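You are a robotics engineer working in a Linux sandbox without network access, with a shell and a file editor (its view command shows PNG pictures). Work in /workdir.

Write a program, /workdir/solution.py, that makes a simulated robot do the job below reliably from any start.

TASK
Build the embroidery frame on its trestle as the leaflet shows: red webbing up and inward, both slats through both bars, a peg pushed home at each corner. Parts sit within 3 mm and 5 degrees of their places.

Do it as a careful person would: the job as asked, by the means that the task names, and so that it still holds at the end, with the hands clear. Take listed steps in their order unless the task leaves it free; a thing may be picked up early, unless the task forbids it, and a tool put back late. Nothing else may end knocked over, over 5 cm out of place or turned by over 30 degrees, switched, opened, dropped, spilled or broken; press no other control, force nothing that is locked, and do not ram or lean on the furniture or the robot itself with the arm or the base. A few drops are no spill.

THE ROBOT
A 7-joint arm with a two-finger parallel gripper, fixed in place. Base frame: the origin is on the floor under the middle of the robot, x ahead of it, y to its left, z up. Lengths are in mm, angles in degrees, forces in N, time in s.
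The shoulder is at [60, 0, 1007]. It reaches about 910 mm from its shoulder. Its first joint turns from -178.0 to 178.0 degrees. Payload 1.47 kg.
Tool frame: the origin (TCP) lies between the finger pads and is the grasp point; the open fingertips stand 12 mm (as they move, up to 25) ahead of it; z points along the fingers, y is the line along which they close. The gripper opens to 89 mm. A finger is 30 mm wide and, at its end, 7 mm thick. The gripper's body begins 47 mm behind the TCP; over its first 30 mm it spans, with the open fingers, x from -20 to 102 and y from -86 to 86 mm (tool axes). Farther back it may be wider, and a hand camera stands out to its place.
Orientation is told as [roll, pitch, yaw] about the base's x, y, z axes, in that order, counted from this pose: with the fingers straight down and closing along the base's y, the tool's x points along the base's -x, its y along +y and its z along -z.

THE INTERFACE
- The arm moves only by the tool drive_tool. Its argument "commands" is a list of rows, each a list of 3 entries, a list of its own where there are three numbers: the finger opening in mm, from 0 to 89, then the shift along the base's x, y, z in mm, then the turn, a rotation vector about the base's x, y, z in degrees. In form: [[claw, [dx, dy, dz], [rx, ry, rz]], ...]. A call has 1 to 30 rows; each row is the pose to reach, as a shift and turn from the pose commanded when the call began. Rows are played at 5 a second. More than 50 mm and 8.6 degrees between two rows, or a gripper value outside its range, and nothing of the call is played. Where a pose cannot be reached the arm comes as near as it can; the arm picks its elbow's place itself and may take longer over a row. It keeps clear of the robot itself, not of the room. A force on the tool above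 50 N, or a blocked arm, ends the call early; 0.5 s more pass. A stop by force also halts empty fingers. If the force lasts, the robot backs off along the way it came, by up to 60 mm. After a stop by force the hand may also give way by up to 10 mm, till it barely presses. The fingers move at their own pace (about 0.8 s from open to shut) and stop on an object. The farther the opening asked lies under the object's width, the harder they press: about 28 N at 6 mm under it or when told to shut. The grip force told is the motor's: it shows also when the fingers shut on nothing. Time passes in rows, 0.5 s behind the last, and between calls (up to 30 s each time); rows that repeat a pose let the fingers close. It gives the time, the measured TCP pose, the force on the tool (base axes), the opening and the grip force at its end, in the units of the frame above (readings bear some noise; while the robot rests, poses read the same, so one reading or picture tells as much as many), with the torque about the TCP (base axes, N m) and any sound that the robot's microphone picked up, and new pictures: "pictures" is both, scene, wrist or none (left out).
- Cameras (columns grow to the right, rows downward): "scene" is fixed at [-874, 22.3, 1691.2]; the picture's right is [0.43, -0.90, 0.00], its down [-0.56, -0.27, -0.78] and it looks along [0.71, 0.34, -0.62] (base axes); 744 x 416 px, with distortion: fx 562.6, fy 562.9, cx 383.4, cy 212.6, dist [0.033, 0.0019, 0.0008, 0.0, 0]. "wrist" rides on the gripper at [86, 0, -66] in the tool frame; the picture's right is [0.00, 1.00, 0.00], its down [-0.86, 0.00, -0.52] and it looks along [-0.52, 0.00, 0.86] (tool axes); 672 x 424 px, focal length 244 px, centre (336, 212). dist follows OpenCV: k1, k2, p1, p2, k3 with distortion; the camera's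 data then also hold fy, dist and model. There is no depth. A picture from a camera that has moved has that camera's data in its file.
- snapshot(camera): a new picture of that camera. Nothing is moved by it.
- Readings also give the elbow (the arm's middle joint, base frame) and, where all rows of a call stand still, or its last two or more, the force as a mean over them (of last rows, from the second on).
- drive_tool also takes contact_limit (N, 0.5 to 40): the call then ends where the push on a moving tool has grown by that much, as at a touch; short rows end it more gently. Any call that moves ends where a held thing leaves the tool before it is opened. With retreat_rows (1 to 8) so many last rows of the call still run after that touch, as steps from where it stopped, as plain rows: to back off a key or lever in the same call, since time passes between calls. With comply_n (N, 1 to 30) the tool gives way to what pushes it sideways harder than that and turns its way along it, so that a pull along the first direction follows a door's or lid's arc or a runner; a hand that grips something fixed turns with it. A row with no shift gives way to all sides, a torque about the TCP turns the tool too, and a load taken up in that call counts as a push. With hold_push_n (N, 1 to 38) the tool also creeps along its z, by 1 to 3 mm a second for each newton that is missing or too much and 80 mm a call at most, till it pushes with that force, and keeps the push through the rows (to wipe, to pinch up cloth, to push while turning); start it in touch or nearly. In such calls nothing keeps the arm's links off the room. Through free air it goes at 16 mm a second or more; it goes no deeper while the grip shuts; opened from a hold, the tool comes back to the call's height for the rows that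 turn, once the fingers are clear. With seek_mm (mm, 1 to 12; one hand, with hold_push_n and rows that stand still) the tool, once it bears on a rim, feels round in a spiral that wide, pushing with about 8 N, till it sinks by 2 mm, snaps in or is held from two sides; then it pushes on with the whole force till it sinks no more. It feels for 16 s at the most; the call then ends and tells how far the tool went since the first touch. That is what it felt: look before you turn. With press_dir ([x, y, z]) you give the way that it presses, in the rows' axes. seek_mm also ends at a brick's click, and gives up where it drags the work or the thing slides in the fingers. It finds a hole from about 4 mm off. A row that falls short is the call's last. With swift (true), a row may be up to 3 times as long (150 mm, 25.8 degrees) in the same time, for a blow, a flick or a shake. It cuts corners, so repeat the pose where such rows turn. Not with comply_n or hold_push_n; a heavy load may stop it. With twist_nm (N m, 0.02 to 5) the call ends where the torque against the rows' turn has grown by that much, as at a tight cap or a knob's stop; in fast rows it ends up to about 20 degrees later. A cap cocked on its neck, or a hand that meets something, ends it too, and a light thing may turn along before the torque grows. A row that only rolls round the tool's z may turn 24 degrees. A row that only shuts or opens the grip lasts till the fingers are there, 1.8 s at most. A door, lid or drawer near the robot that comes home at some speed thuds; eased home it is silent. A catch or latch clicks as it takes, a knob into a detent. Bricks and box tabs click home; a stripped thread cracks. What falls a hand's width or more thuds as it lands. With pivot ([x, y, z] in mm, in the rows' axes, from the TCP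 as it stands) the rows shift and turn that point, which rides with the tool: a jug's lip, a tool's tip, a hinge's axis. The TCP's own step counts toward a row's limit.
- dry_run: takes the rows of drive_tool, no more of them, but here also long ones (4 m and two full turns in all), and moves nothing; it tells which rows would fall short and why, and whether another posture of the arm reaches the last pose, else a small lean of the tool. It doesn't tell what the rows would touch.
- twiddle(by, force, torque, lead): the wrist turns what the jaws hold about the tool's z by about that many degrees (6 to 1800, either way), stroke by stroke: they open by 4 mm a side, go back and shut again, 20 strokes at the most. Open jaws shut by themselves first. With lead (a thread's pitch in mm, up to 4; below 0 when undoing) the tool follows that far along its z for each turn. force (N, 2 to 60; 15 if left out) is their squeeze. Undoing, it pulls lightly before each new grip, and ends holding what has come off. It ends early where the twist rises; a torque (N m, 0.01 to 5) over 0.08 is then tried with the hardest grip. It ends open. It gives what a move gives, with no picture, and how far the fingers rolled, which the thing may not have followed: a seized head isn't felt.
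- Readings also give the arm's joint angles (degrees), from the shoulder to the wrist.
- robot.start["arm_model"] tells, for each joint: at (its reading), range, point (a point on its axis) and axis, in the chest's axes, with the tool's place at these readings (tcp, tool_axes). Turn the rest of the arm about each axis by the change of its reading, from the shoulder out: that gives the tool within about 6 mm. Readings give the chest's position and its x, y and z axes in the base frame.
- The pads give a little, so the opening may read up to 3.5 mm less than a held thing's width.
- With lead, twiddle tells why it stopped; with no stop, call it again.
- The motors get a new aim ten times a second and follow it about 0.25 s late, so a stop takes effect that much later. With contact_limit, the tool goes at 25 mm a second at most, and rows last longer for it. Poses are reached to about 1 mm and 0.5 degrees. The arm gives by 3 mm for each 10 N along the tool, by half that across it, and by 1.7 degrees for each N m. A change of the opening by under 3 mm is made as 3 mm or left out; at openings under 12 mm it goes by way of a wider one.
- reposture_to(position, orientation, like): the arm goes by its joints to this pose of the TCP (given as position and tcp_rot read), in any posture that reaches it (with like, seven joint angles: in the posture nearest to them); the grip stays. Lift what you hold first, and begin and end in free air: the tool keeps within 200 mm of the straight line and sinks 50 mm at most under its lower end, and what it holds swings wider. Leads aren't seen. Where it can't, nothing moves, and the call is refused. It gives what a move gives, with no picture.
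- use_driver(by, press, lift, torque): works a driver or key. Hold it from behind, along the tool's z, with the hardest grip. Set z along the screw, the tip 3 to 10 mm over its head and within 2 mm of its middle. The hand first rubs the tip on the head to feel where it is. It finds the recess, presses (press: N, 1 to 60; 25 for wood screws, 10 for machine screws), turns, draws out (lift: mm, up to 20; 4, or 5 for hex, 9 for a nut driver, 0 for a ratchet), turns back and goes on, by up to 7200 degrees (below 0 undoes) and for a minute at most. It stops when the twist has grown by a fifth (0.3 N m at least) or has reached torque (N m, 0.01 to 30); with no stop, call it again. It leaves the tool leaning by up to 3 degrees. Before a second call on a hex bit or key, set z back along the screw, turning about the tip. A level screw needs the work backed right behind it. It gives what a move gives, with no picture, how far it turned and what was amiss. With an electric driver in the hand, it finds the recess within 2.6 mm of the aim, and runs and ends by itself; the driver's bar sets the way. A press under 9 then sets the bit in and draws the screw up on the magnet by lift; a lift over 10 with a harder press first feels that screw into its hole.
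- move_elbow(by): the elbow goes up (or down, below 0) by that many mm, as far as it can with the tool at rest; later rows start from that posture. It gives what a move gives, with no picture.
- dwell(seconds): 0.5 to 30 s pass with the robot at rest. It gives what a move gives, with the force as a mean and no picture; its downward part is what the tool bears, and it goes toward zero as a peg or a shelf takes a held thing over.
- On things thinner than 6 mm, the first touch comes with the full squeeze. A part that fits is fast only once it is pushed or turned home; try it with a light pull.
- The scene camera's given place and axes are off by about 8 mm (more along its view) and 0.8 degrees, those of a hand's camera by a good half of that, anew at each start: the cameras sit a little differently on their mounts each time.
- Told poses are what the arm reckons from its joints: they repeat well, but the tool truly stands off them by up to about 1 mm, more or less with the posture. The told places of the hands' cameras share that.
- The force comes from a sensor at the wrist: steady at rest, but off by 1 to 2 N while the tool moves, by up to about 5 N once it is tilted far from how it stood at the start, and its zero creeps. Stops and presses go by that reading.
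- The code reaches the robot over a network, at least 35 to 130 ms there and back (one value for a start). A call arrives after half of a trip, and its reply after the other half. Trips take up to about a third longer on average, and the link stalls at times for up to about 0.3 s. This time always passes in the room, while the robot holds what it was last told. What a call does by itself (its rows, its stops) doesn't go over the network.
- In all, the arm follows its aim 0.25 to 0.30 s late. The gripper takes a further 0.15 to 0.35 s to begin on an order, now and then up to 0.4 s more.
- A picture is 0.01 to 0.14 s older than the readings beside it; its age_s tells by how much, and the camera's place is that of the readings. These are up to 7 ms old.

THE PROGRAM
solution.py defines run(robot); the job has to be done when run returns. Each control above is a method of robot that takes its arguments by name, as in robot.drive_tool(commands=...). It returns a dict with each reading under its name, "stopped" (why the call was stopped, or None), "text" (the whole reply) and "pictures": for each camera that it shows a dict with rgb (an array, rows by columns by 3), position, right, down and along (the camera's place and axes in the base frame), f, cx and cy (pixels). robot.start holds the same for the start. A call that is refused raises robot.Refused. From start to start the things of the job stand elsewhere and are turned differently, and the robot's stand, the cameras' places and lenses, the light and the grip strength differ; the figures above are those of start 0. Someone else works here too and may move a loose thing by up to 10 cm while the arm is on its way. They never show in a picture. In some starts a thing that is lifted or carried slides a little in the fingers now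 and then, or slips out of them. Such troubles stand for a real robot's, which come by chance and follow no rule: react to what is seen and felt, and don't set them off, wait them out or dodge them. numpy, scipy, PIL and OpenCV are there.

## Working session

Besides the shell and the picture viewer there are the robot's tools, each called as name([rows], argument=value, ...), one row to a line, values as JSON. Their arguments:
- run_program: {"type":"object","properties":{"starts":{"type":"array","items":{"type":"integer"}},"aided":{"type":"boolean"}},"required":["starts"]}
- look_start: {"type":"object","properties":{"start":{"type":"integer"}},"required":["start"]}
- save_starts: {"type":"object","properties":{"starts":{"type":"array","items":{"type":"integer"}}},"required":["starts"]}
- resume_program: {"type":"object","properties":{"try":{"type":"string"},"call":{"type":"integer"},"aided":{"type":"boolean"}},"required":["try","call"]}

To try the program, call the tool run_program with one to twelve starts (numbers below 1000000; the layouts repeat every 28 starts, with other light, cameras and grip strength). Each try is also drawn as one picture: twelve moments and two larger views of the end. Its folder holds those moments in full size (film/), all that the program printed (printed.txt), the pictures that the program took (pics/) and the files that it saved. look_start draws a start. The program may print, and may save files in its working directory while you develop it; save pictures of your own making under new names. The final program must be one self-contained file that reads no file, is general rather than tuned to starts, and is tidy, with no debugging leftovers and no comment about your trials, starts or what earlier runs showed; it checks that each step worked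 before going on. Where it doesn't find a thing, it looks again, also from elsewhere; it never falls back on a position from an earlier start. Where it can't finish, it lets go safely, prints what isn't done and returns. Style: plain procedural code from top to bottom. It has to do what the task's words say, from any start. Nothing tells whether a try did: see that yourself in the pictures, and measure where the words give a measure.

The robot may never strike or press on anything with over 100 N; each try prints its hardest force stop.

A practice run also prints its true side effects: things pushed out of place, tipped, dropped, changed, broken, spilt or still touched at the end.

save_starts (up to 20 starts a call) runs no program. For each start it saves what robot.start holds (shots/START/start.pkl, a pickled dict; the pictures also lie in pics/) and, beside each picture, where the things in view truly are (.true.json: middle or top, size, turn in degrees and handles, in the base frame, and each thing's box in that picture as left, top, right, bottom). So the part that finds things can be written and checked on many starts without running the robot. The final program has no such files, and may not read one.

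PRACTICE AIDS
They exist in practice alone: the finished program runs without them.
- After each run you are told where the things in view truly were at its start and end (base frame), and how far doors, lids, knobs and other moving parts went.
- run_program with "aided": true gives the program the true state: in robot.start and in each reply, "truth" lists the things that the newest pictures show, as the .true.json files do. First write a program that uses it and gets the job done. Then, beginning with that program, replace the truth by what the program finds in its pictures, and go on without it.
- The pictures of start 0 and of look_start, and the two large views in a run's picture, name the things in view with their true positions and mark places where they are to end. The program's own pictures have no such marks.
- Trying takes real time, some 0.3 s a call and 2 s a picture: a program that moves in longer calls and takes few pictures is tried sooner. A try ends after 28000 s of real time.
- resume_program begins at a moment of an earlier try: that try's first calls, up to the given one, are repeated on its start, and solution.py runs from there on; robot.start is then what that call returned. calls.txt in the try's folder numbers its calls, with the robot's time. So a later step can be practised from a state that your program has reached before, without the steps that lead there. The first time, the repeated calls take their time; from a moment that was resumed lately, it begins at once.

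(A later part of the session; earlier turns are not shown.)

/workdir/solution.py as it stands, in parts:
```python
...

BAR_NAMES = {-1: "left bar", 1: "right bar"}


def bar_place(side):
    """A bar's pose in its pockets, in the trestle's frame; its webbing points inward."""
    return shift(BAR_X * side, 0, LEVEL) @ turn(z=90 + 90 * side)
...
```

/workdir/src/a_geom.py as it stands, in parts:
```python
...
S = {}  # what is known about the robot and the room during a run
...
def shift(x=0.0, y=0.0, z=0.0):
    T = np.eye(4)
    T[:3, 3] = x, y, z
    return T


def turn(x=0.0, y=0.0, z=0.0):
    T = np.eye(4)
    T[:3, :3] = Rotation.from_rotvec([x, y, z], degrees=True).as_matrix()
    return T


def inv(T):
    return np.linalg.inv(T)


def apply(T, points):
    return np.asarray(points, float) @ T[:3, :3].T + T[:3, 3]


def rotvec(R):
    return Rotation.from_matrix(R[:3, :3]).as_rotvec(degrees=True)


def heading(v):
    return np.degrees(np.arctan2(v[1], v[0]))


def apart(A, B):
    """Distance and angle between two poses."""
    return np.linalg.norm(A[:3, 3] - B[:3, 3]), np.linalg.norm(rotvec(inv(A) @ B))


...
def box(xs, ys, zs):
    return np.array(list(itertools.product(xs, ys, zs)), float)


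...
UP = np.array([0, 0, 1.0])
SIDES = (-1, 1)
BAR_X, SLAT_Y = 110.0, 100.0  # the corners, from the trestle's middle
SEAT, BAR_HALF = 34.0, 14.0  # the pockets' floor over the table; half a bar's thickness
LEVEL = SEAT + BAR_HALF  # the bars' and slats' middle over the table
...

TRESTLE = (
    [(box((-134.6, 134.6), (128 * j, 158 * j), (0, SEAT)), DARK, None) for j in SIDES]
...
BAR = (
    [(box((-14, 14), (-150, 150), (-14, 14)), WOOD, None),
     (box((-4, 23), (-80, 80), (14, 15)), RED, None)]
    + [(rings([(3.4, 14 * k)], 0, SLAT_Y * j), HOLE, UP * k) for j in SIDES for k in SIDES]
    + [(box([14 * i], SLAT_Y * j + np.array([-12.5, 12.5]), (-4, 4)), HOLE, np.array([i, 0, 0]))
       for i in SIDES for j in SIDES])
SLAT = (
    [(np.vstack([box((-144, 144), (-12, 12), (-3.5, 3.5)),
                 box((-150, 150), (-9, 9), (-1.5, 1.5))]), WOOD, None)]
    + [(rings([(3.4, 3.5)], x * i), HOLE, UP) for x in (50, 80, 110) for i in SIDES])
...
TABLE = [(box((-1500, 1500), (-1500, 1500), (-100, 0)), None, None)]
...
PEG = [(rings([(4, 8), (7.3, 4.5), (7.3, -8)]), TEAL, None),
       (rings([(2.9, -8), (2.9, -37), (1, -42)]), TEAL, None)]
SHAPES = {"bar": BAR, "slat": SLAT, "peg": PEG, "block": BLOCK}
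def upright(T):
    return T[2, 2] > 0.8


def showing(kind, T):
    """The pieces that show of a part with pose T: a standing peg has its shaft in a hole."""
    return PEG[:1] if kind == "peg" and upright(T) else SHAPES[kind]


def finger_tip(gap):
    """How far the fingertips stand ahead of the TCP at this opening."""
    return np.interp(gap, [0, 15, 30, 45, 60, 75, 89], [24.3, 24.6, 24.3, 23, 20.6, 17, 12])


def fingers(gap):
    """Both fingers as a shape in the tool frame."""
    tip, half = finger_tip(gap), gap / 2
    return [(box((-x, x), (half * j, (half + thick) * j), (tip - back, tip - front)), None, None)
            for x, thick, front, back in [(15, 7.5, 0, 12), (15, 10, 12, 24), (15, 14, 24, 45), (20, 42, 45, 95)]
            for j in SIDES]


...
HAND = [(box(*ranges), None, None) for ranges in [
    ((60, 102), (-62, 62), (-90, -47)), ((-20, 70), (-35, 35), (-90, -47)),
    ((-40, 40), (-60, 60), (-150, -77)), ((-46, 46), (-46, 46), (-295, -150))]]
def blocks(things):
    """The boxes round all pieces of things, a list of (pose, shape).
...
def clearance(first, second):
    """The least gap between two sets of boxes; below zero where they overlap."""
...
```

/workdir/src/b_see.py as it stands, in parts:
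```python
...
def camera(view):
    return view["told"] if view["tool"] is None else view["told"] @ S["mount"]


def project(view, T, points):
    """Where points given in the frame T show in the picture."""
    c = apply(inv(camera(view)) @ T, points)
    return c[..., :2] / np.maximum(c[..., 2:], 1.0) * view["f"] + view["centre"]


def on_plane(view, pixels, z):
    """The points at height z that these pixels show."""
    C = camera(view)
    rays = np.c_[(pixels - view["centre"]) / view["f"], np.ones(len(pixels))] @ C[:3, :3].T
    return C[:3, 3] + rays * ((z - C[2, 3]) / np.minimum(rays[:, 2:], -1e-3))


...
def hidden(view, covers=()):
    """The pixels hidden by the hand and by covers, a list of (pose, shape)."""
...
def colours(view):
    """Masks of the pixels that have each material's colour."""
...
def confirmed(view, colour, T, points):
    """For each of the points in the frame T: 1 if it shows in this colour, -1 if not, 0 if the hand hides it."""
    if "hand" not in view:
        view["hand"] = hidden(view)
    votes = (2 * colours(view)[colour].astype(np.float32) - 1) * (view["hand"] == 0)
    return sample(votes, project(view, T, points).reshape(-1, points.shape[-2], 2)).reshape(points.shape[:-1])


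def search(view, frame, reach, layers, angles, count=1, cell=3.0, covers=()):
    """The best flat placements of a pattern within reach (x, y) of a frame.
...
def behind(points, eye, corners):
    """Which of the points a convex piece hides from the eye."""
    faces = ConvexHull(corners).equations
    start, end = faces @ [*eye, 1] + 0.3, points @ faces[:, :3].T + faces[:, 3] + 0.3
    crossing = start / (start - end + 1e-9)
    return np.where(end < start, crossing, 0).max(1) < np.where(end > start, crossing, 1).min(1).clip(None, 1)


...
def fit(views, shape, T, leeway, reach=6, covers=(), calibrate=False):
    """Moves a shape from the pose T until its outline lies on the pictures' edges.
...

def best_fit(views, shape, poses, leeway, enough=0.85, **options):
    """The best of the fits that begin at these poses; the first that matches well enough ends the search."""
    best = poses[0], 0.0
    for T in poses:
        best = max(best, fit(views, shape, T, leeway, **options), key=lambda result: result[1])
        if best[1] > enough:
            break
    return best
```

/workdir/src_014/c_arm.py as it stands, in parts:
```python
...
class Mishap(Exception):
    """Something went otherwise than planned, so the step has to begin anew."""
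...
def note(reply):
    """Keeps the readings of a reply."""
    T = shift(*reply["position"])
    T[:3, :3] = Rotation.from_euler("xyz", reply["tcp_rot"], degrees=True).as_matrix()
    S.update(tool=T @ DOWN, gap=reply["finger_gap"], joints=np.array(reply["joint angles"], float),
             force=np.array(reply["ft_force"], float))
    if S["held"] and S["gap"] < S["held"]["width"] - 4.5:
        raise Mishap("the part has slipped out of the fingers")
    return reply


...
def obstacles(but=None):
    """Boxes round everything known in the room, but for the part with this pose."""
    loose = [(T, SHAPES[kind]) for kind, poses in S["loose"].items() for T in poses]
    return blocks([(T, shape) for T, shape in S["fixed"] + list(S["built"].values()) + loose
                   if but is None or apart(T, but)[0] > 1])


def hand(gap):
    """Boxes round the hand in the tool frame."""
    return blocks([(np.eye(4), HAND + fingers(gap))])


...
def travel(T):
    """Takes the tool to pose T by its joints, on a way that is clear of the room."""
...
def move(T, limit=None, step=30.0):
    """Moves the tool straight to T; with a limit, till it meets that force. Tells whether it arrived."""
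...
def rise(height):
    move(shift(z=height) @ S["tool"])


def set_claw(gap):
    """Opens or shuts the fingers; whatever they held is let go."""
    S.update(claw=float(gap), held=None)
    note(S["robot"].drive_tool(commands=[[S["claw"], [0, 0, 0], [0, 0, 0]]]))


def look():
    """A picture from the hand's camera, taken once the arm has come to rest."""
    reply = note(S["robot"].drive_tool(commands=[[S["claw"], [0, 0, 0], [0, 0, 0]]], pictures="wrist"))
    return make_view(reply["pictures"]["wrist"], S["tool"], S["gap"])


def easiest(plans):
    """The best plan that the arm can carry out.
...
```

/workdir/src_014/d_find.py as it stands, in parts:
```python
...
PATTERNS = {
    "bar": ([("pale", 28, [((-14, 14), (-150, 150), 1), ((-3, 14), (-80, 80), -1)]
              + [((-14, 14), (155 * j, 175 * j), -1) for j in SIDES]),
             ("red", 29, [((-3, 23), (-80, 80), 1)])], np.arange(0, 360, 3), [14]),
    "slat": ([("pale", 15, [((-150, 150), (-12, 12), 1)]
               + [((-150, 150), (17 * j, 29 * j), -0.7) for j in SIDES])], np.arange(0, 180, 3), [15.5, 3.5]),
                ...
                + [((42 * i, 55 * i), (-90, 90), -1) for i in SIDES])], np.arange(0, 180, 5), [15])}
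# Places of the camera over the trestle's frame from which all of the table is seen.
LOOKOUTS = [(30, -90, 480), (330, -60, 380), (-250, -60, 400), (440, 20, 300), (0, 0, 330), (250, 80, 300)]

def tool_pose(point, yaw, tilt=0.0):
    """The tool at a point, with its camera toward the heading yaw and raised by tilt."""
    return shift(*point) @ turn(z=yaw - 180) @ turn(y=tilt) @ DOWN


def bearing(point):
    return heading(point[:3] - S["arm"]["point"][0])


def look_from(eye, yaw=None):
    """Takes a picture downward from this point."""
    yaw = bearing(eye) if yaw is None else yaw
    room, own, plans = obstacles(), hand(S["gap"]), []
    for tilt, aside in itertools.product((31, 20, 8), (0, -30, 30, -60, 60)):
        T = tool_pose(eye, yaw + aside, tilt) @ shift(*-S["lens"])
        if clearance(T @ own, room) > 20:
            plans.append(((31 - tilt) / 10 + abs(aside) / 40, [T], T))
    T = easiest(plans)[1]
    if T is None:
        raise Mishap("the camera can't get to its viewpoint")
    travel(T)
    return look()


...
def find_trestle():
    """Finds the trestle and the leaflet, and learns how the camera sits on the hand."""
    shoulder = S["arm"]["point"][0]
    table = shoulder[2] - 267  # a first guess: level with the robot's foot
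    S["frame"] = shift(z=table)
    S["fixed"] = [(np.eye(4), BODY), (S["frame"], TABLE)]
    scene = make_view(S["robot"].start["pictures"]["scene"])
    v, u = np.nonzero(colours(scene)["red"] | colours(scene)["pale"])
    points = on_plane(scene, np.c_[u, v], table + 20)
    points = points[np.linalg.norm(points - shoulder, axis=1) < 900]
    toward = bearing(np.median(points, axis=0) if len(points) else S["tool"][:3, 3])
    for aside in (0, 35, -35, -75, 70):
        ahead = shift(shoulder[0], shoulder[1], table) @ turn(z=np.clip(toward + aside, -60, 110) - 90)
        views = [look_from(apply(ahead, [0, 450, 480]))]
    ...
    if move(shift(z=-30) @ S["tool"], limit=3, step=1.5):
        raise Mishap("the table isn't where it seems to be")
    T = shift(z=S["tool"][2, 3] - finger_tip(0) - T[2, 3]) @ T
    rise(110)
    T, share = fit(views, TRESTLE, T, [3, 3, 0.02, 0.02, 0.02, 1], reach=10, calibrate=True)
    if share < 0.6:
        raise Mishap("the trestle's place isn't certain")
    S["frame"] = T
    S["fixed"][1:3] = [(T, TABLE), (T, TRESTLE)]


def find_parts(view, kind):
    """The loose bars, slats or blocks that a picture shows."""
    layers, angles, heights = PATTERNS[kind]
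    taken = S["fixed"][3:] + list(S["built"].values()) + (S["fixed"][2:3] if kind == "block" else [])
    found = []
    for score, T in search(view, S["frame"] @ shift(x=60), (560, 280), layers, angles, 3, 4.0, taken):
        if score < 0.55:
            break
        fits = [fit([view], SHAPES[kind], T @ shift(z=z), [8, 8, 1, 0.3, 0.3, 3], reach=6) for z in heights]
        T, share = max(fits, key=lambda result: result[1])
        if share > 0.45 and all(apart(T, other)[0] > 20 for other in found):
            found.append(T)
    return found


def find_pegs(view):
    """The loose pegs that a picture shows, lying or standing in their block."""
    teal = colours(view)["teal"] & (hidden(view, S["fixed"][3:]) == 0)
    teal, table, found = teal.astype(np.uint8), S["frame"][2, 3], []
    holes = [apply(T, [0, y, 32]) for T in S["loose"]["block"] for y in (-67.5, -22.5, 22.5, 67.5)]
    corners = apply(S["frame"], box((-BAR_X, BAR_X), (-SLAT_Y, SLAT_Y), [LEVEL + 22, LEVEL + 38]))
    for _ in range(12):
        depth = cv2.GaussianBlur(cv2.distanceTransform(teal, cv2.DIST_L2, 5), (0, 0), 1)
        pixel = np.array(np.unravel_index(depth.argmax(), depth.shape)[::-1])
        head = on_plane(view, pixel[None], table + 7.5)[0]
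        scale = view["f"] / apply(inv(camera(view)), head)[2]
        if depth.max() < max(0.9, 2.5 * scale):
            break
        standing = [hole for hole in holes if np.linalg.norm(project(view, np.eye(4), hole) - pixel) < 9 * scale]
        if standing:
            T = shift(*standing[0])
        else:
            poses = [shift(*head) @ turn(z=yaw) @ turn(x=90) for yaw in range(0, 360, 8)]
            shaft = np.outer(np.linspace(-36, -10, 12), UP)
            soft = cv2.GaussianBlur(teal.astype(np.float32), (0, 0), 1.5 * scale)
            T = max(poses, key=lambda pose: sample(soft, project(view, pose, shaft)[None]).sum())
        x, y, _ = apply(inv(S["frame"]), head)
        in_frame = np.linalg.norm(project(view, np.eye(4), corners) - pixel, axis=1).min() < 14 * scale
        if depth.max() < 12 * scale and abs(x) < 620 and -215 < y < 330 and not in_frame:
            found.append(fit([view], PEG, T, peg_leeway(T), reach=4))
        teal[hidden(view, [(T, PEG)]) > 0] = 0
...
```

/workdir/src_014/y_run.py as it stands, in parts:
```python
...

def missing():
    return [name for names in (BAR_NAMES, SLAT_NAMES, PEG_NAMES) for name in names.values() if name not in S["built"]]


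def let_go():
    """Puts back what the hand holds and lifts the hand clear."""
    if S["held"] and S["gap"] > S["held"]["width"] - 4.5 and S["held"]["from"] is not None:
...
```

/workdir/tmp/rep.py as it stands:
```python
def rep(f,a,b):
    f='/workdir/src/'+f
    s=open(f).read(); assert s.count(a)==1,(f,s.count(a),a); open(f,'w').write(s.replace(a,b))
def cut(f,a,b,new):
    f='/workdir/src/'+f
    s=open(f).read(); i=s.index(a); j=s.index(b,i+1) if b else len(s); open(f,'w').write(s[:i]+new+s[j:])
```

```bash
cd /workdir && python3 - <<'EOF'
exec(open('/workdir/tmp/rep.py').read())
cut('b_see.py','def best_fit',None,'''def best_fit(views, shape, poses, leeway, enough=0.85, **options):
    """The fit from the first of these poses, unless it is poor and another does clearly better."""
    best = fit(views, shape, poses[0], leeway, **options)
    needed = best[1] + 0.08
    for T in poses[1:]:
        if best[1] < enough:
            result = fit(views, shape, T, leeway, **options)
            if result[1] > needed:
                best, needed = result, result[1]
    return best
''')
rep('c_arm.py','''    if S["held"] and S["gap"] < S["held"]["width"] - 4.5:
        raise Mishap("the part has slipped out of the fingers")
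''','''    if S["held"] and (S["gap"] < S["held"]["width"] - 3 or "left the tool" in str(reply["stopped"])):
        kind, S["held"] = S["held"]["kind"], None
        raise Mishap("the %s has slipped out of the fingers" % kind)
''')
rep('c_arm.py','''def hand(gap):''','''def above_table(room):
    """These boxes without the table, for when the fingertips may touch it."""
    return room[room[:, 2, 3] > S["frame"][2, 3]]


def hand(gap):''')
rep('c_arm.py','''def set_claw(gap):''','''def withdraw(gap):
    """Opens the fingers, draws them back and lifts the hand over everything on the table."""
    set_claw(min(89, gap))
    if S["tool"][2, 2] > -0.9:
        move(shift(z=8) @ S["tool"] @ shift(z=-30))
    rise(max(0, S["frame"][2, 3] + 150 - S["tool"][2, 3]))


def set_claw(gap):''')

cut('d_find.py','# Places of the camera','def tool_pose','''ANY_PART_PATTERN = [("part", 20, [((-150, 150), (-11, 11), 1)]
                     + [((-150, 150), (24 * j, 36 * j), -0.3) for j in SIDES]
                     + [((165 * i, 190 * i), (-11, 11), -1) for i in SIDES])]
# Places of the camera over the trestle's frame from which all of the table is seen.
LOOKOUTS = [(30, -90, 480), (330, -60, 380), (-250, -60, 400), (440, 20, 300), (0, -170, 280), (0, 70, 330),
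            (250, 80, 300)]


''')
cut('d_find.py','def look_from','    T = easiest','''def look_from(eye, yaw=None):
    """Takes a picture downward from this point, or from as near to it as the arm gets."""
    yaw, outward = bearing(eye) if yaw is None else yaw, turn(z=bearing(eye))[:3, 0]
    room, own, plans = obstacles(), hand(S["gap"]), []
    for tilt, aside, back in itertools.product((31, 20, 8), (0, -30, 30, -60, 60), (0, 60, -60, 130)):
        T = tool_pose(eye - back * outward, yaw + aside, tilt) @ shift(*-S["lens"])
        if clearance(T @ own, room) > 20:
            plans.append(((31 - tilt) / 10 + abs(aside) / 40 + abs(back) / 12, [T], T))
''')
rep('d_find.py','''    S["frame"] = shift(z=table)
    S["fixed"]''','''    S["frame"], S["mount"] = shift(z=table), np.eye(4)
    S["fixed"]''')
rep('d_find.py','''    S["fixed"][1:3] = [(T, TABLE), (T, TRESTLE)]
''','''    S["fixed"][1:3] = [(T, TABLE), (T, TRESTLE)]
    S["found"] = True
''')
cut('d_find.py','def find_parts',None,'''def find_parts(view, kind):
    """The loose bars, slats or blocks that a picture shows lying flat, the right way up."""
    layers, angles, heights = PATTERNS[kind]
    taken = S["fixed"][3:] + list(S["built"].values()) + (S["fixed"][2:3] if kind == "block" else [])
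    found = []
    for score, T in search(view, S["frame"] @ shift(x=60), (560, 280), layers, angles, 3, 4.0, taken):
        if score < 0.55:
            break
        guesses = [T @ shift(z=z) for z in heights]
        T, share = best_fit([view], SHAPES[kind], guesses, [8, 8, 1, 0.3, 0.3, 3], 0.95, reach=6)
        if share > (0.45 if kind == "block" else 0.7):
            found.append(T)
    return found


def webbing_seen(views, T):
    """How well the pictures bear out the webbing of a bar with pose T."""
    spots = box((-2, 4, 10, 16, 21), np.linspace(-72, 72, 10), [14.5])
    return sum(confirmed(view, "red", T, spots)[~behind(spots, (inv(T) @ camera(view))[:3, 3], BAR[0][0])].sum()
               for view in views)


def find_fallen(view, kind):
    """A bar or slat that lies askew, rolled over or on other things; it is looked at from two sides."""
    table = S["frame"][2, 3]
    known = S["fixed"][3:] + list(S["built"].values()) + [
        (T, SHAPES[other]) for other in ("bar", "slat") for T in S["loose"][other]]
    for score, T in search(view, S["frame"] @ shift(x=60), (560, 280), ANY_PART_PATTERN,
                           np.arange(0, 180, 3), 2, 4.0, known):
        if score < 0.4:
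            break
        views = [look_from(apply(T, [0, 110 * side, 310])) for side in SIDES]
        middles = [on_plane(view, project(view, T, [[along, 0, 20]]), table + z)[0]
                   for along in (0, -22, 22) for z in (15, 40, 65)]
        guesses = [shift(*middle) @ turn(z=heading(T[:3, 0])) for middle in middles]
        if kind == "slat":
            guesses = [P @ turn(x=roll) for roll in (0, -40, 40) for P in guesses]
            T, share = best_fit(views, SLAT, guesses, [15, 10, 15, 10, 8, 3], reach=16, covers=known)
        else:
            guesses, leeway = [P @ turn(z=90) for P in guesses], [10, 15, 15, 8, 12, 3]
            T, _ = best_fit(views, BAR[:1], guesses, leeway, reach=16, covers=known)
            T = max((T @ turn(y=roll) @ turn(z=end) for roll in (0, 90, 180, 270) for end in (0, 180)),
                    key=lambda P: webbing_seen(views, P))
            T, share = fit(views, BAR, T, leeway, covers=known)
            share *= webbing_seen(views, T) > 3
        if share > 0.55:
            return [T]
    return []


def peg_leeway(T):
    """How far a resting peg may be off, in its own frame."""
    return [3, 3, 1, 2, 2, 0.01] if upright(T) else [3, 0.4, 3, 1.5, 10, 0.01]


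def lying_pegs(head, pitches=(0,)):
    """Poses of a peg that lies with its head here, pointing all ways."""
    return [shift(*head) @ turn(z=yaw) @ turn(x=90 + pitch) for pitch in pitches for yaw in range(0, 360, 8)]


def likeliest_peg(views, poses):
    """Of these poses, the one in which the pictures best bear out a peg."""
    spots = np.vstack([np.outer(np.linspace(-38, 4, 15), UP), box((-4, 4), (-4, 4), (-4, 3))])
    spots = np.array([apply(T, spots) for T in poses])
    return poses[sum(confirmed(view, "teal", np.eye(4), spots).sum(1) for view in views).argmax()]


def find_pegs(view):
    """The loose pegs that a picture shows, lying or standing in a hole, the clearest first."""
    placed = [thing for name, thing in S["built"].items() if name in PEG_NAMES.values()]
    teal = colours(view)["teal"] & (hidden(view, S["fixed"][3:] + placed) == 0)
    teal, found = cv2.morphologyEx(teal.astype(np.uint8), cv2.MORPH_CLOSE, np.ones((3, 3))), []
    holes = [apply(T, [0, y, 32]) for T in S["loose"]["block"] for y in (-67.5, -22.5, 22.5, 67.5)]
    for _ in range(12):
        depth = cv2.GaussianBlur(cv2.distanceTransform(teal, cv2.DIST_L2, 5), (0, 0), 1)
        pixel = np.array(np.unravel_index(depth.argmax(), depth.shape)[::-1])
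        head = on_plane(view, pixel[None], S["frame"][2, 3] + 7.5)[0]
        scale = view["f"] / apply(inv(camera(view)), head)[2]
        if depth.max() < max(0.9, 2.5 * scale):
            break
        standing = [hole for hole in holes if np.linalg.norm(project(view, np.eye(4), hole) - pixel) < 9 * scale]
        T = shift(*standing[0]) if standing else likeliest_peg([view], lying_pegs(head))
        x, y, _ = apply(inv(S["frame"]), head)
        if depth.max() < 14 * scale and abs(x) < 650 and -215 < y < 400:
            found.append(fit([view], showing("peg", T), T, peg_leeway(T), reach=4))
        teal[hidden(view, [(T, PEG)]) > 0] = 0
        cv2.circle(teal, pixel.tolist(), int(1.5 * depth.max()) + 2, 0, -1)
    return [T for T, share in sorted(found, key=lambda result: -result[1]) if share > 0.3]


def add_loose(kind, poses):
    """Notes these parts, unless they are known already."""
    for T in poses:
        long = {"bar": 1, "slat": 0, "peg": 2}[kind]
        if all(np.linalg.norm(np.delete((inv(old) @ T)[:3, 3], long)) > 12 or apart(old, T)[0] > 40
               for old in S["loose"][kind]):
            S["loose"][kind].append(T)


def survey(kind):
    """Looks over the table, from one place after another, till the loose parts of this kind are found."""
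    loose = S["loose"]
    loose.update(bar=[], slat=[], peg=[])
    wanted = {other: sum(name.endswith(other) for name in missing()) for other in ("bar", "slat")}
    set_claw(89)
    for eye in LOOKOUTS[kind == "peg":] + LOOKOUTS[:kind == "peg"]:
        view = look_from(apply(S["frame"], eye), heading(S["frame"][:3, 1]))
        loose["block"] = find_parts(view, "block")[:1] or loose["block"]
        add_loose("peg", find_pegs(view))
        for other in wanted:
            if len(loose[other]) < wanted[other]:
                add_loose(other, find_parts(view, other))
        if len(loose[kind]) < wanted.get(kind, 0):
            add_loose(kind, find_fallen(view, kind))
        if len(loose[kind]) >= wanted.get(kind, 1):
            break
    if not loose[kind]:
        raise Mishap("no loose %s is to be seen" % kind)
    return loose[kind]
''')
rep('a_geom.py','''TRESTLE = (''','''BAR_NAMES = {-1: "left bar", 1: "right bar"}
SLAT_NAMES = {-1: "near slat", 1: "far slat"}
PEG_NAMES = {(-1, -1): "near left peg", (1, -1): "near right peg", (-1, 1): "far left peg", (1, 1): "far right peg"}

TRESTLE = (''')
rep('d_find.py','''def add_loose(''','''def missing():
    """The parts that are not in their places yet, in the leaflet's order."""
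    return [name for names in (BAR_NAMES, SLAT_NAMES, PEG_NAMES) for name in names.values() if name not in S["built"]]


def add_loose(''')
EOF
cat > src/e_hold.py <<'EOF'


# ---------------------------------------------------------------- holding things

HOVER = 85.0  # how high over a grasp the hand comes and goes


def crowding(T, gap, room, wanted):
    """A fault for the hand that comes down to pose T; it grows as the hand has less room than wanted."""
    own = T @ hand(gap)
    free = clearance(np.vstack([own, shift(z=30) @ own[len(HAND):]]), room)
    return 8 * max(0.0, 1 - free / wanted) ** 2 + (20 if free < 0 else 0)


def tried_before(T):
    """A fault for a grasp that has failed already."""
    return 3.0 * sum(distance < 10 and angle < 8 for distance, angle in (apart(T, old) for old in S["failed"]))


def urgency(P):
    """A bonus for a part that has fallen onto the trestle or onto other things."""
    x, y, z = (inv(S["frame"]) @ P)[:3, 3]
    return 8 * (abs(x) < 150 and abs(y) < 170) + max(0, z - 18)


def pick(kind, P, grasp, gap, width, leeway):
    """Takes the part at pose P, with the tool at the pose grasp in the part's frame."""
    expected, covers = P, [thing for name, thing in S["built"].items() if kind == "slat" and P[2, 3] > 0]
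    set_claw(gap)
    S["failed"].append(P @ grasp)
    travel(shift(z=HOVER) @ P @ grasp)
    for height in (33, 0):
        P, share = fit([look()], showing(kind, P), P, leeway, reach=10 if height else 6, covers=covers)
        if share < 0.5:
            raise Mishap("the %s is no longer where it was" % kind)
        T = shift(z=height) @ P @ grasp
        move(T, limit=4, step=5 if height else 3)
        if apart(S["tool"], T)[0] > (5 if kind == "slat" else 3.5):
            raise Mishap("the fingers met something above the %s" % kind)
    set_claw(0)
    if not -3.5 < S["gap"] - width < 1.5:
        raise Mishap("the %s isn't between the fingers" % kind)
    S["failed"].pop()
    pose = inv(S["tool"]) @ P
    pose[1, 3] = inv(grasp)[1, 3]
    S["held"] = {"kind": kind, "shape": SHAPES[kind], "pose": pose, "width": S["gap"], "from": P}
    S["loose"][kind] = [T for T in S["loose"][kind] if apart(T, expected)[0] > 1]


def held_pose():
    return S["tool"] @ S["held"]["pose"]


def measure_held(view, leeway, covers=()):
    """Sees how the held part sits in the fingers now; it may have slid or swung."""
    held, pad = S["held"], shift(z=finger_tip(S["gap"]) - 5)
    swing = 12 if held["kind"] == "peg" else 4
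    guesses = [view["tool"] @ shift(x, 0, z) @ pad @ turn(y=angle) @ inv(pad) @ held["pose"]
               for x in (0, -7, 7) for angle in (0, -swing, swing) for z in (0, 4)]
    T, share = best_fit([view], held["shape"], guesses, leeway, 0.75, reach=10, covers=covers)
    if share < 0.35:
        raise Mishap("the %s has shifted in the fingers" % held["kind"])
    held["pose"] = inv(view["tool"]) @ T
    return T


def carrying(T):
    """The tool's pose when the held part has pose T."""
    return T @ inv(S["held"]["pose"])


def bring(T, point=(0, 0, 0)):
    """Brings the held part to pose T, with this point of it placed most exactly."""
    move(carrying(T))
    miss = apply(T, point) - apply(held_pose(), point)
    if np.linalg.norm(miss) > 0.6:
        move(shift(*miss) @ S["tool"])


def frame_seen(view, covers=()):
    """The trestle's pose as this picture shows it."""
    T, share = fit([view], TRESTLE, S["frame"], [0.7, 0.7, 0.3, 0.02, 0.02, 0.15], reach=4,
                   covers=list(S["built"].values()) + list(covers))
    return T if share > 0.5 else S["frame"]


def set_down(P):
    """Lays the held part down with pose P and takes the hand away."""
    travel(carrying(shift(z=70) @ P))
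    move(carrying(shift(z=15) @ P), limit=4, step=5)
    move(carrying(shift(z=-1) @ P), limit=3, step=1.5)
    withdraw(S["gap"] + 7)


def lay_aside(ways, regrip=None):
    """Lays the held part down on a free place to the right of the trestle, and gives its pose there.

    Each way is (fault, a pose that tells how the part is turned, its height over
    the table). regrip gives, for a pose of the part, the grasp that is to follow.
    """
    shape, room, plans = S["held"]["shape"], above_table(obstacles()), []
    corners = np.vstack([corners for corners, _, _ in shape])
    for (fault, lying, height), x, y, yaw in itertools.product(
            ways, range(160, 340, 30), range(-100, 101, 50), range(0, 360, 30)):
        P = shift(x, y) @ turn(z=yaw) @ shift(*-lying[:3, 3]) @ inv(shift(*-S["frame"][:3, 3]) @ S["frame"]) @ lying
        spread = apply(P, corners)
        P = S["frame"] @ shift(z=height - spread[:, 2].min()) @ P
        free = clearance(blocks([(P, shape)]), room) if abs(spread[:, 1]).max() < 168 else 0
        if free > 12:
            poses = [carrying(P)] + ([regrip(P)] if regrip else [])
            plans.append((fault + max(0, 35 - free) / 5 + abs(y) / 100 + apart(P, held_pose())[1] / 90
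                          + sum(crowding(T, S["gap"] + 10, room, 10) for T in poses), poses, P))
    P = easiest(plans)[1]
    if P is None:
        raise Mishap("there is no room to lay the %s down" % S["held"]["kind"])
    set_down(P)
    return P
EOF
python3 - <<'EOF'
exec(open('/workdir/tmp/rep.py').read())
rep('e_hold.py','''        P = shift(x, y) @ turn(z=yaw) @ shift(*-lying[:3, 3]) @ inv(shift(*-S["frame"][:3, 3]) @ S["frame"]) @ lying
''','''        P = shift(x, y) @ turn(z=yaw) @ turn(*rotvec(lying))
''')
rep('e_hold.py','''    expected, covers = P, [thing for name, thing in S["built"].items() if kind == "slat" and P[2, 3] > 0]
''','''    expected, covers = P, list(S["built"].values()) if kind == "slat" else []
''')
EOF
cat > src/f_bars.py <<'EOF'


# ---------------------------------------------------------------- the bars

def bar_place(side):
    """A bar's pose in its pockets, in the trestle's frame; its webbing points inward."""
    return shift(BAR_X * side, 0, LEVEL) @ turn(z=90 + 90 * side)


def bar_roll(P):
    """By how many degrees the face that lies on top is turned from the webbing's face."""
    return 90 * round(np.degrees(np.arctan2(P[2, 0], P[2, 2]) / 90 + np.radians(1)) % 4 - 1)


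def plan_bar(bars):
    """Which bar goes to which side, and how it is gripped: from above, near its middle.

    A bar that isn't the right way up, or can't get to its pockets, has no side.
    """
    plans = []
    free = [side for side in SIDES if BAR_NAMES[side] not in S["built"]]
    for P in bars:
        room, roll = obstacles(but=P), bar_roll(P)
        middle, width = {0: (4.5, 37), 90: (-0.5, 29), 180: (0, 28), -90: (0.5, 29)}[roll]
        for along, yaw, tilt, spare in itertools.product((0, -25, 25, -50, 50), (90, -90), (0, -15, 15), (17, 8)):
            grasp = (turn(y=roll) @ tool_pose((middle, along, BAR_HALF), yaw, tilt)
                     @ shift(z=11 + abs(tilt) / 5 - finger_tip(width)))
            fault = (crowding(P @ grasp, width + spare, room, 3) + tried_before(P @ grasp) - urgency(P)
                     + abs(along) / 25 + abs(tilt) / 15 + (17 - spare) / 12)
            hover = shift(z=HOVER) @ P @ grasp
            plans.append((fault + 12, [hover], (P, grasp, width + spare, width, None)))
            for side in free if roll == 0 else []:
                goal = S["frame"] @ bar_place(side)
                blocked = 50 * (clearance(blocks([(shift(z=12) @ goal, BAR)]), room) < 0)
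                plans.append((fault + blocked + apart(P, goal)[1] / 180 + crowding(goal @ grasp, 54, room, 4),
                              [hover, goal @ grasp], (P, grasp, width + spare, width, side)))
    plan = easiest(plans)[1]
    if plan is None:
        raise Mishap("no bar is within reach")
    return plan


def turn_bar_up(roll):
    """Lays the held bar down tipped past its edge, so that it drops onto the next face, toward upright."""
    tipped = [(0, turn(y=np.sign(roll) * 53 - roll), 4)] if roll else []
    lay_aside(tipped + [(15, turn(y=-roll), 0)])


def seat_bar(side):
    """Lowers the held bar into its two pockets."""
    travel(carrying(shift(z=75) @ S["frame"] @ bar_place(side)))
    measure_held(look(), [0.5, 3, 2, 2, 1.5, 0.4])
    bring(shift(z=22) @ S["frame"] @ bar_place(side))
    for x, y in ((0, 0), (0, 0), (1.2, 0), (-1.2, 0), (0, 1.2), (0, -1.2)):
        view = look()
        T = measure_held(view, [0.5, 3, 2, 2, 1.5, 0.4])
        goal = frame_seen(view, [(T, BAR)]) @ bar_place(side)
        bring(goal @ shift(x, y, 14))
        move(shift(z=-16) @ S["tool"], limit=7, step=2)
        if (inv(goal) @ held_pose())[2, 3] < 3.5:
            return
        rise(12)
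    raise Mishap("the bar doesn't sink into its pockets")


def out_of_place(view, name, place, shape):
    """How far any corner of a part is from its place, as the picture shows it."""
    others = [thing for other, thing in S["built"].items() if other != name and shape is SLAT]
    goal = frame_seen(view, [(S["frame"] @ place, shape)]) @ place
    T, share = fit([view], shape, goal, [1.5, 1.5, 1, 0.4, 0.4, 0.3], reach=4, covers=others)
    return abs(apply(inv(goal) @ T, shape[0][0]) - shape[0][0]).max() if share > 0.55 else np.inf


def lay_bar():
    P, grasp, gap, width, side = plan_bar(survey("bar"))
    pick("bar", P, grasp, gap, width, [5, 5, 2, 1, 1, 2])
    rise(100)
    if side is None:
        return turn_bar_up(bar_roll(P))
    seat_bar(side)
    withdraw(54)
    view = look_from(apply(S["frame"], [40 * side, -20, 260]), heading(S["frame"][:3, 1]))
    if out_of_place(view, BAR_NAMES[side], bar_place(side), BAR) > 2.5:
        raise Mishap("the %s doesn't sit in its pockets" % BAR_NAMES[side])
    S["built"][BAR_NAMES[side]] = (S["frame"] @ bar_place(side), BAR)
EOF
python3 - <<'EOF'
exec(open('/workdir/tmp/rep.py').read())
rep('f_bars.py','''    return 90 * round(np.degrees(np.arctan2(P[2, 0], P[2, 2]) / 90 + np.radians(1)) % 4 - 1)
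''','''    return max((0, 90, 180, -90), key=lambda roll: (P @ turn(y=roll))[2, 2])
''')
EOF
cat > src/g_slats.py <<'EOF'


# ---------------------------------------------------------------- the slats

SLAT_TIP = (150, 0, 0)


def slat_place(row, way):
    """A slat's pose in the finished frame; its x runs the way it is pushed, to the right if way is 1."""
    return shift(0, SLAT_Y * row, LEVEL) @ turn(z=90 - 90 * way)


def slat_grasp(along, tilt=0, depth=7.5):
    """The tool on a slat's edges, with the camera looking toward the leading tip."""
    T = tool_pose((along, 0, 0), 180, tilt) @ shift(x=15 * np.sign(tilt) * min(1, abs(tilt) / 25))
    return T @ shift(z=(-depth - apply(T, fingers(24)[0][0])[:, 2].min()) / T[2, 2])


def plan_slat(slats, row):
    """Which slat is taken, by which end it leads, how it is gripped, and from which side it goes in.

    A slat that has to be laid down and gripped anew has no side.
    """
    plans = []
    for P, end in itertools.product(slats, (0, 180)):
        room, P = obstacles(but=P), P @ turn(z=end)
        starts = {way: S["frame"] @ slat_place(row, way) @ shift(x=-286) for way in SIDES}
        starts = {way: T for way, T in starts.items() if clearance(blocks([(T, SLAT)]), room) > 4}
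        for along, tilt, depth in itertools.product((-10, 10, 30, -40, -70), (0, 10, 20, -10, -20), (7.5, 3.2)):
            grasp = slat_grasp(along, tilt, depth)
            fault = (crowding(P @ grasp, 34, room, 2) + tried_before(P @ grasp) - urgency(P)
                     + abs(along + 10) / 15 + abs(tilt) / 7 + (7.5 - depth) / 2)
            hover = shift(z=HOVER) @ P @ grasp
            plans.append((fault + 18, [hover], (P, grasp, None)))
            for way, start in starts.items() if along > -50 else []:
                plans.append((fault + crowding(start @ grasp, 24, room, 8) + 1.5 * (way < 0),
                              [hover, start @ shift(-4, 0, 65) @ grasp], (P, grasp, way)))
    plan = easiest(plans)[1]
    if plan is None:
        raise Mishap("no slat is within reach")
    return plan


def slat_position(goal):
    """How far along its line the held slat is from its place."""
    return (inv(goal) @ held_pose())[0, 3]


def slide(goal, until, step=4.0):
    """Pushes the held slat along its line. Tells whether it went."""
    return move(shift(*goal[:3, 0] * (until - slat_position(goal))) @ S["tool"], limit=6, step=step)


def draw_out():
    """Pulls the held slat's end out of a mortise, if it has been left hanging in one."""
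    T = held_pose()
    for end in SIDES:
        (x, y, z), middle = apply(inv(S["frame"]) @ T, [[150 * end, 0, 0], [0, 0, 0]])
        if abs(x) < 128 and abs(middle[0]) > 180 and abs(abs(y) - SLAT_Y) < 10 and abs(z - LEVEL) < 10:
            move(shift(*T[:3, 0] * end * (abs(x) - 138)) @ S["tool"], limit=8, step=4)


def enter_mortise(row, way, mouth):
    """Puts the held slat's tip into the mortise whose mouth lies this far along its line."""
    before, bars = mouth - 157, [S["built"][name] for name in BAR_NAMES.values()]
    for y, z in ((0, 0), (0, 0), (0, 1.8), (0, -1.8), (2.5, 0), (-2.5, 0), (0, 3.5), (0, -3.5)):
        view = look()
        T = measure_held(view, [3, 0.5, 1.5, 1, 1.5, 0.4], covers=bars[::way][:mouth > 0])
        goal = frame_seen(view, [(T, SLAT)]) @ slat_place(row, way)
        bring(goal @ shift(before, y, z), SLAT_TIP)
        if slide(goal, before + 20, step=1.5):
            return goal
        slide(goal, before - 2)
    raise Mishap("the slat doesn't find its mortise")


def let_slat_go():
    T = held_pose()
    withdraw(34)
    return T


def begin_slat(row):
    """Takes a slat and pushes it through the first bar. Gives its pose, or None if it was only laid aside."""
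    P, grasp, way = plan_slat(survey("slat"), row)
    pick("slat", P, grasp, 34, 24, [5, 5, 2, 1, 1, 2])
    draw_out()
    rise(90)
    if way is None:
        lay_aside([(0, np.eye(4), 0)])
        return None
    goal = S["frame"] @ slat_place(row, way)
    travel(carrying(goal @ shift(-290, 0, 65)))
    measure_held(look(), [3, 0.5, 1.5, 1, 1.5, 0.4])
    bring(goal @ shift(x=-286))
    goal = enter_mortise(row, way, -BAR_X - BAR_HALF)
    S["held"]["from"], S["begun"] = None, row
    front = max(apply(inv(S["held"]["pose"]), corners)[:, 0].max() for corners, _, _ in fingers(24)[:4])
    if not slide(goal, -BAR_X - BAR_HALF - 4 - front):
        raise Mishap("the slat sticks in the first bar")
    return let_slat_go()


def find_threaded(row):
    """The pose of the slat that reaches through a bar in this row, or None if there is none."""
    bars, line = [S["built"][name] for name in BAR_NAMES.values()], S["frame"] @ slat_place(row, 1)
    set_claw(89)
    view = look_from(apply(line, [0, -20, 280]), heading(line[:3, 1]))
    pattern = [("part", 3.5, [((-150, 150), (-11, 11), 1)] + [((152 * i, 190 * i), (-11, 11), -1) for i in SIDES])]
    T = search(view, line, (230, 9), pattern, [-2, 0, 2], covers=bars)[0][1]
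    T, share = best_fit([view], SLAT, [T @ shift(x) for x in (0, -10, 10, -20, 20)], [8, 2, 2, 0.5, 2, 1],
                        reach=6, covers=bars)
    at, aside, height = (inv(line) @ T)[:3, 3]
    if share < 0.55 or abs(at) > 200 or abs(aside) > 8 or abs(height) > 12:
        return None
    return T @ turn(z=180 * (at > 0))


def push_on(row, way, T):
    """Takes the threaded slat between the bars and pushes it on, as far as the fingers have room."""
    goal, bars = S["frame"] @ slat_place(row, way), [S["built"][name] for name in BAR_NAMES.values()]
    at = (inv(goal) @ T)[0, 3]
    along = np.clip(at / 2, -67, 67) - at
    pick("slat", T, slat_grasp(along), 34, 24, [2, 1, 1, 0.3, 1, 0.7])
    S["held"]["from"], until = None, min(0, 69 - along)
    if at < -48:
        measure_held(look(), [2, 0.5, 1, 1, 1, 0.4], bars)
        if not move(carrying(goal @ shift(x=min(until, max(at, -63)))), limit=8, step=4):
            raise Mishap("the slat sticks in the first bar")
        if until < -42:
            return let_slat_go()
        enter_mortise(row, way, BAR_X - BAR_HALF)
    if not slide(goal, until):
        raise Mishap("the slat sticks in the bars")
    view = look()
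    T = measure_held(view, [2, 0.5, 1, 1, 1, 0.4], bars)
    goal = frame_seen(view, [(T, SLAT)]) @ slat_place(row, way)
    if abs(slat_position(goal) - until) > 0.6:
        slide(goal, until, step=1)
    return let_slat_go()


def thread_slat(row):
    T = find_threaded(row) if S["begun"] == row else None
    if T is None:
        S["begun"] = None
        T = begin_slat(row)
    if T is None:
        return
    way = 1 if T[:3, 0] @ S["frame"][:3, 0] > 0 else -1
    for _ in range(4):
        T = push_on(row, way, T)
        view = look()
        T, share = fit([view], SLAT, T, [4, 1, 1, 0.5, 1, 0.7], reach=10, covers=S["built"].values())
        off = (inv(frame_seen(view, [(T, SLAT)]) @ slat_place(row, way)) @ T)[:3, 3]
        if share > 0.6 and abs(off[0]) < 1.2 and abs(off).max() < 2.5:
            S["built"][SLAT_NAMES[row]], S["begun"] = (S["frame"] @ slat_place(row, 1), SLAT), None
            return
    raise Mishap("the %s isn't in its place" % SLAT_NAMES[row])
EOF
sed -i 's/covers=S\["built"\].values())/covers=list(S["built"].values()))/' src/g_slats.py
```

```text
(no output)
```

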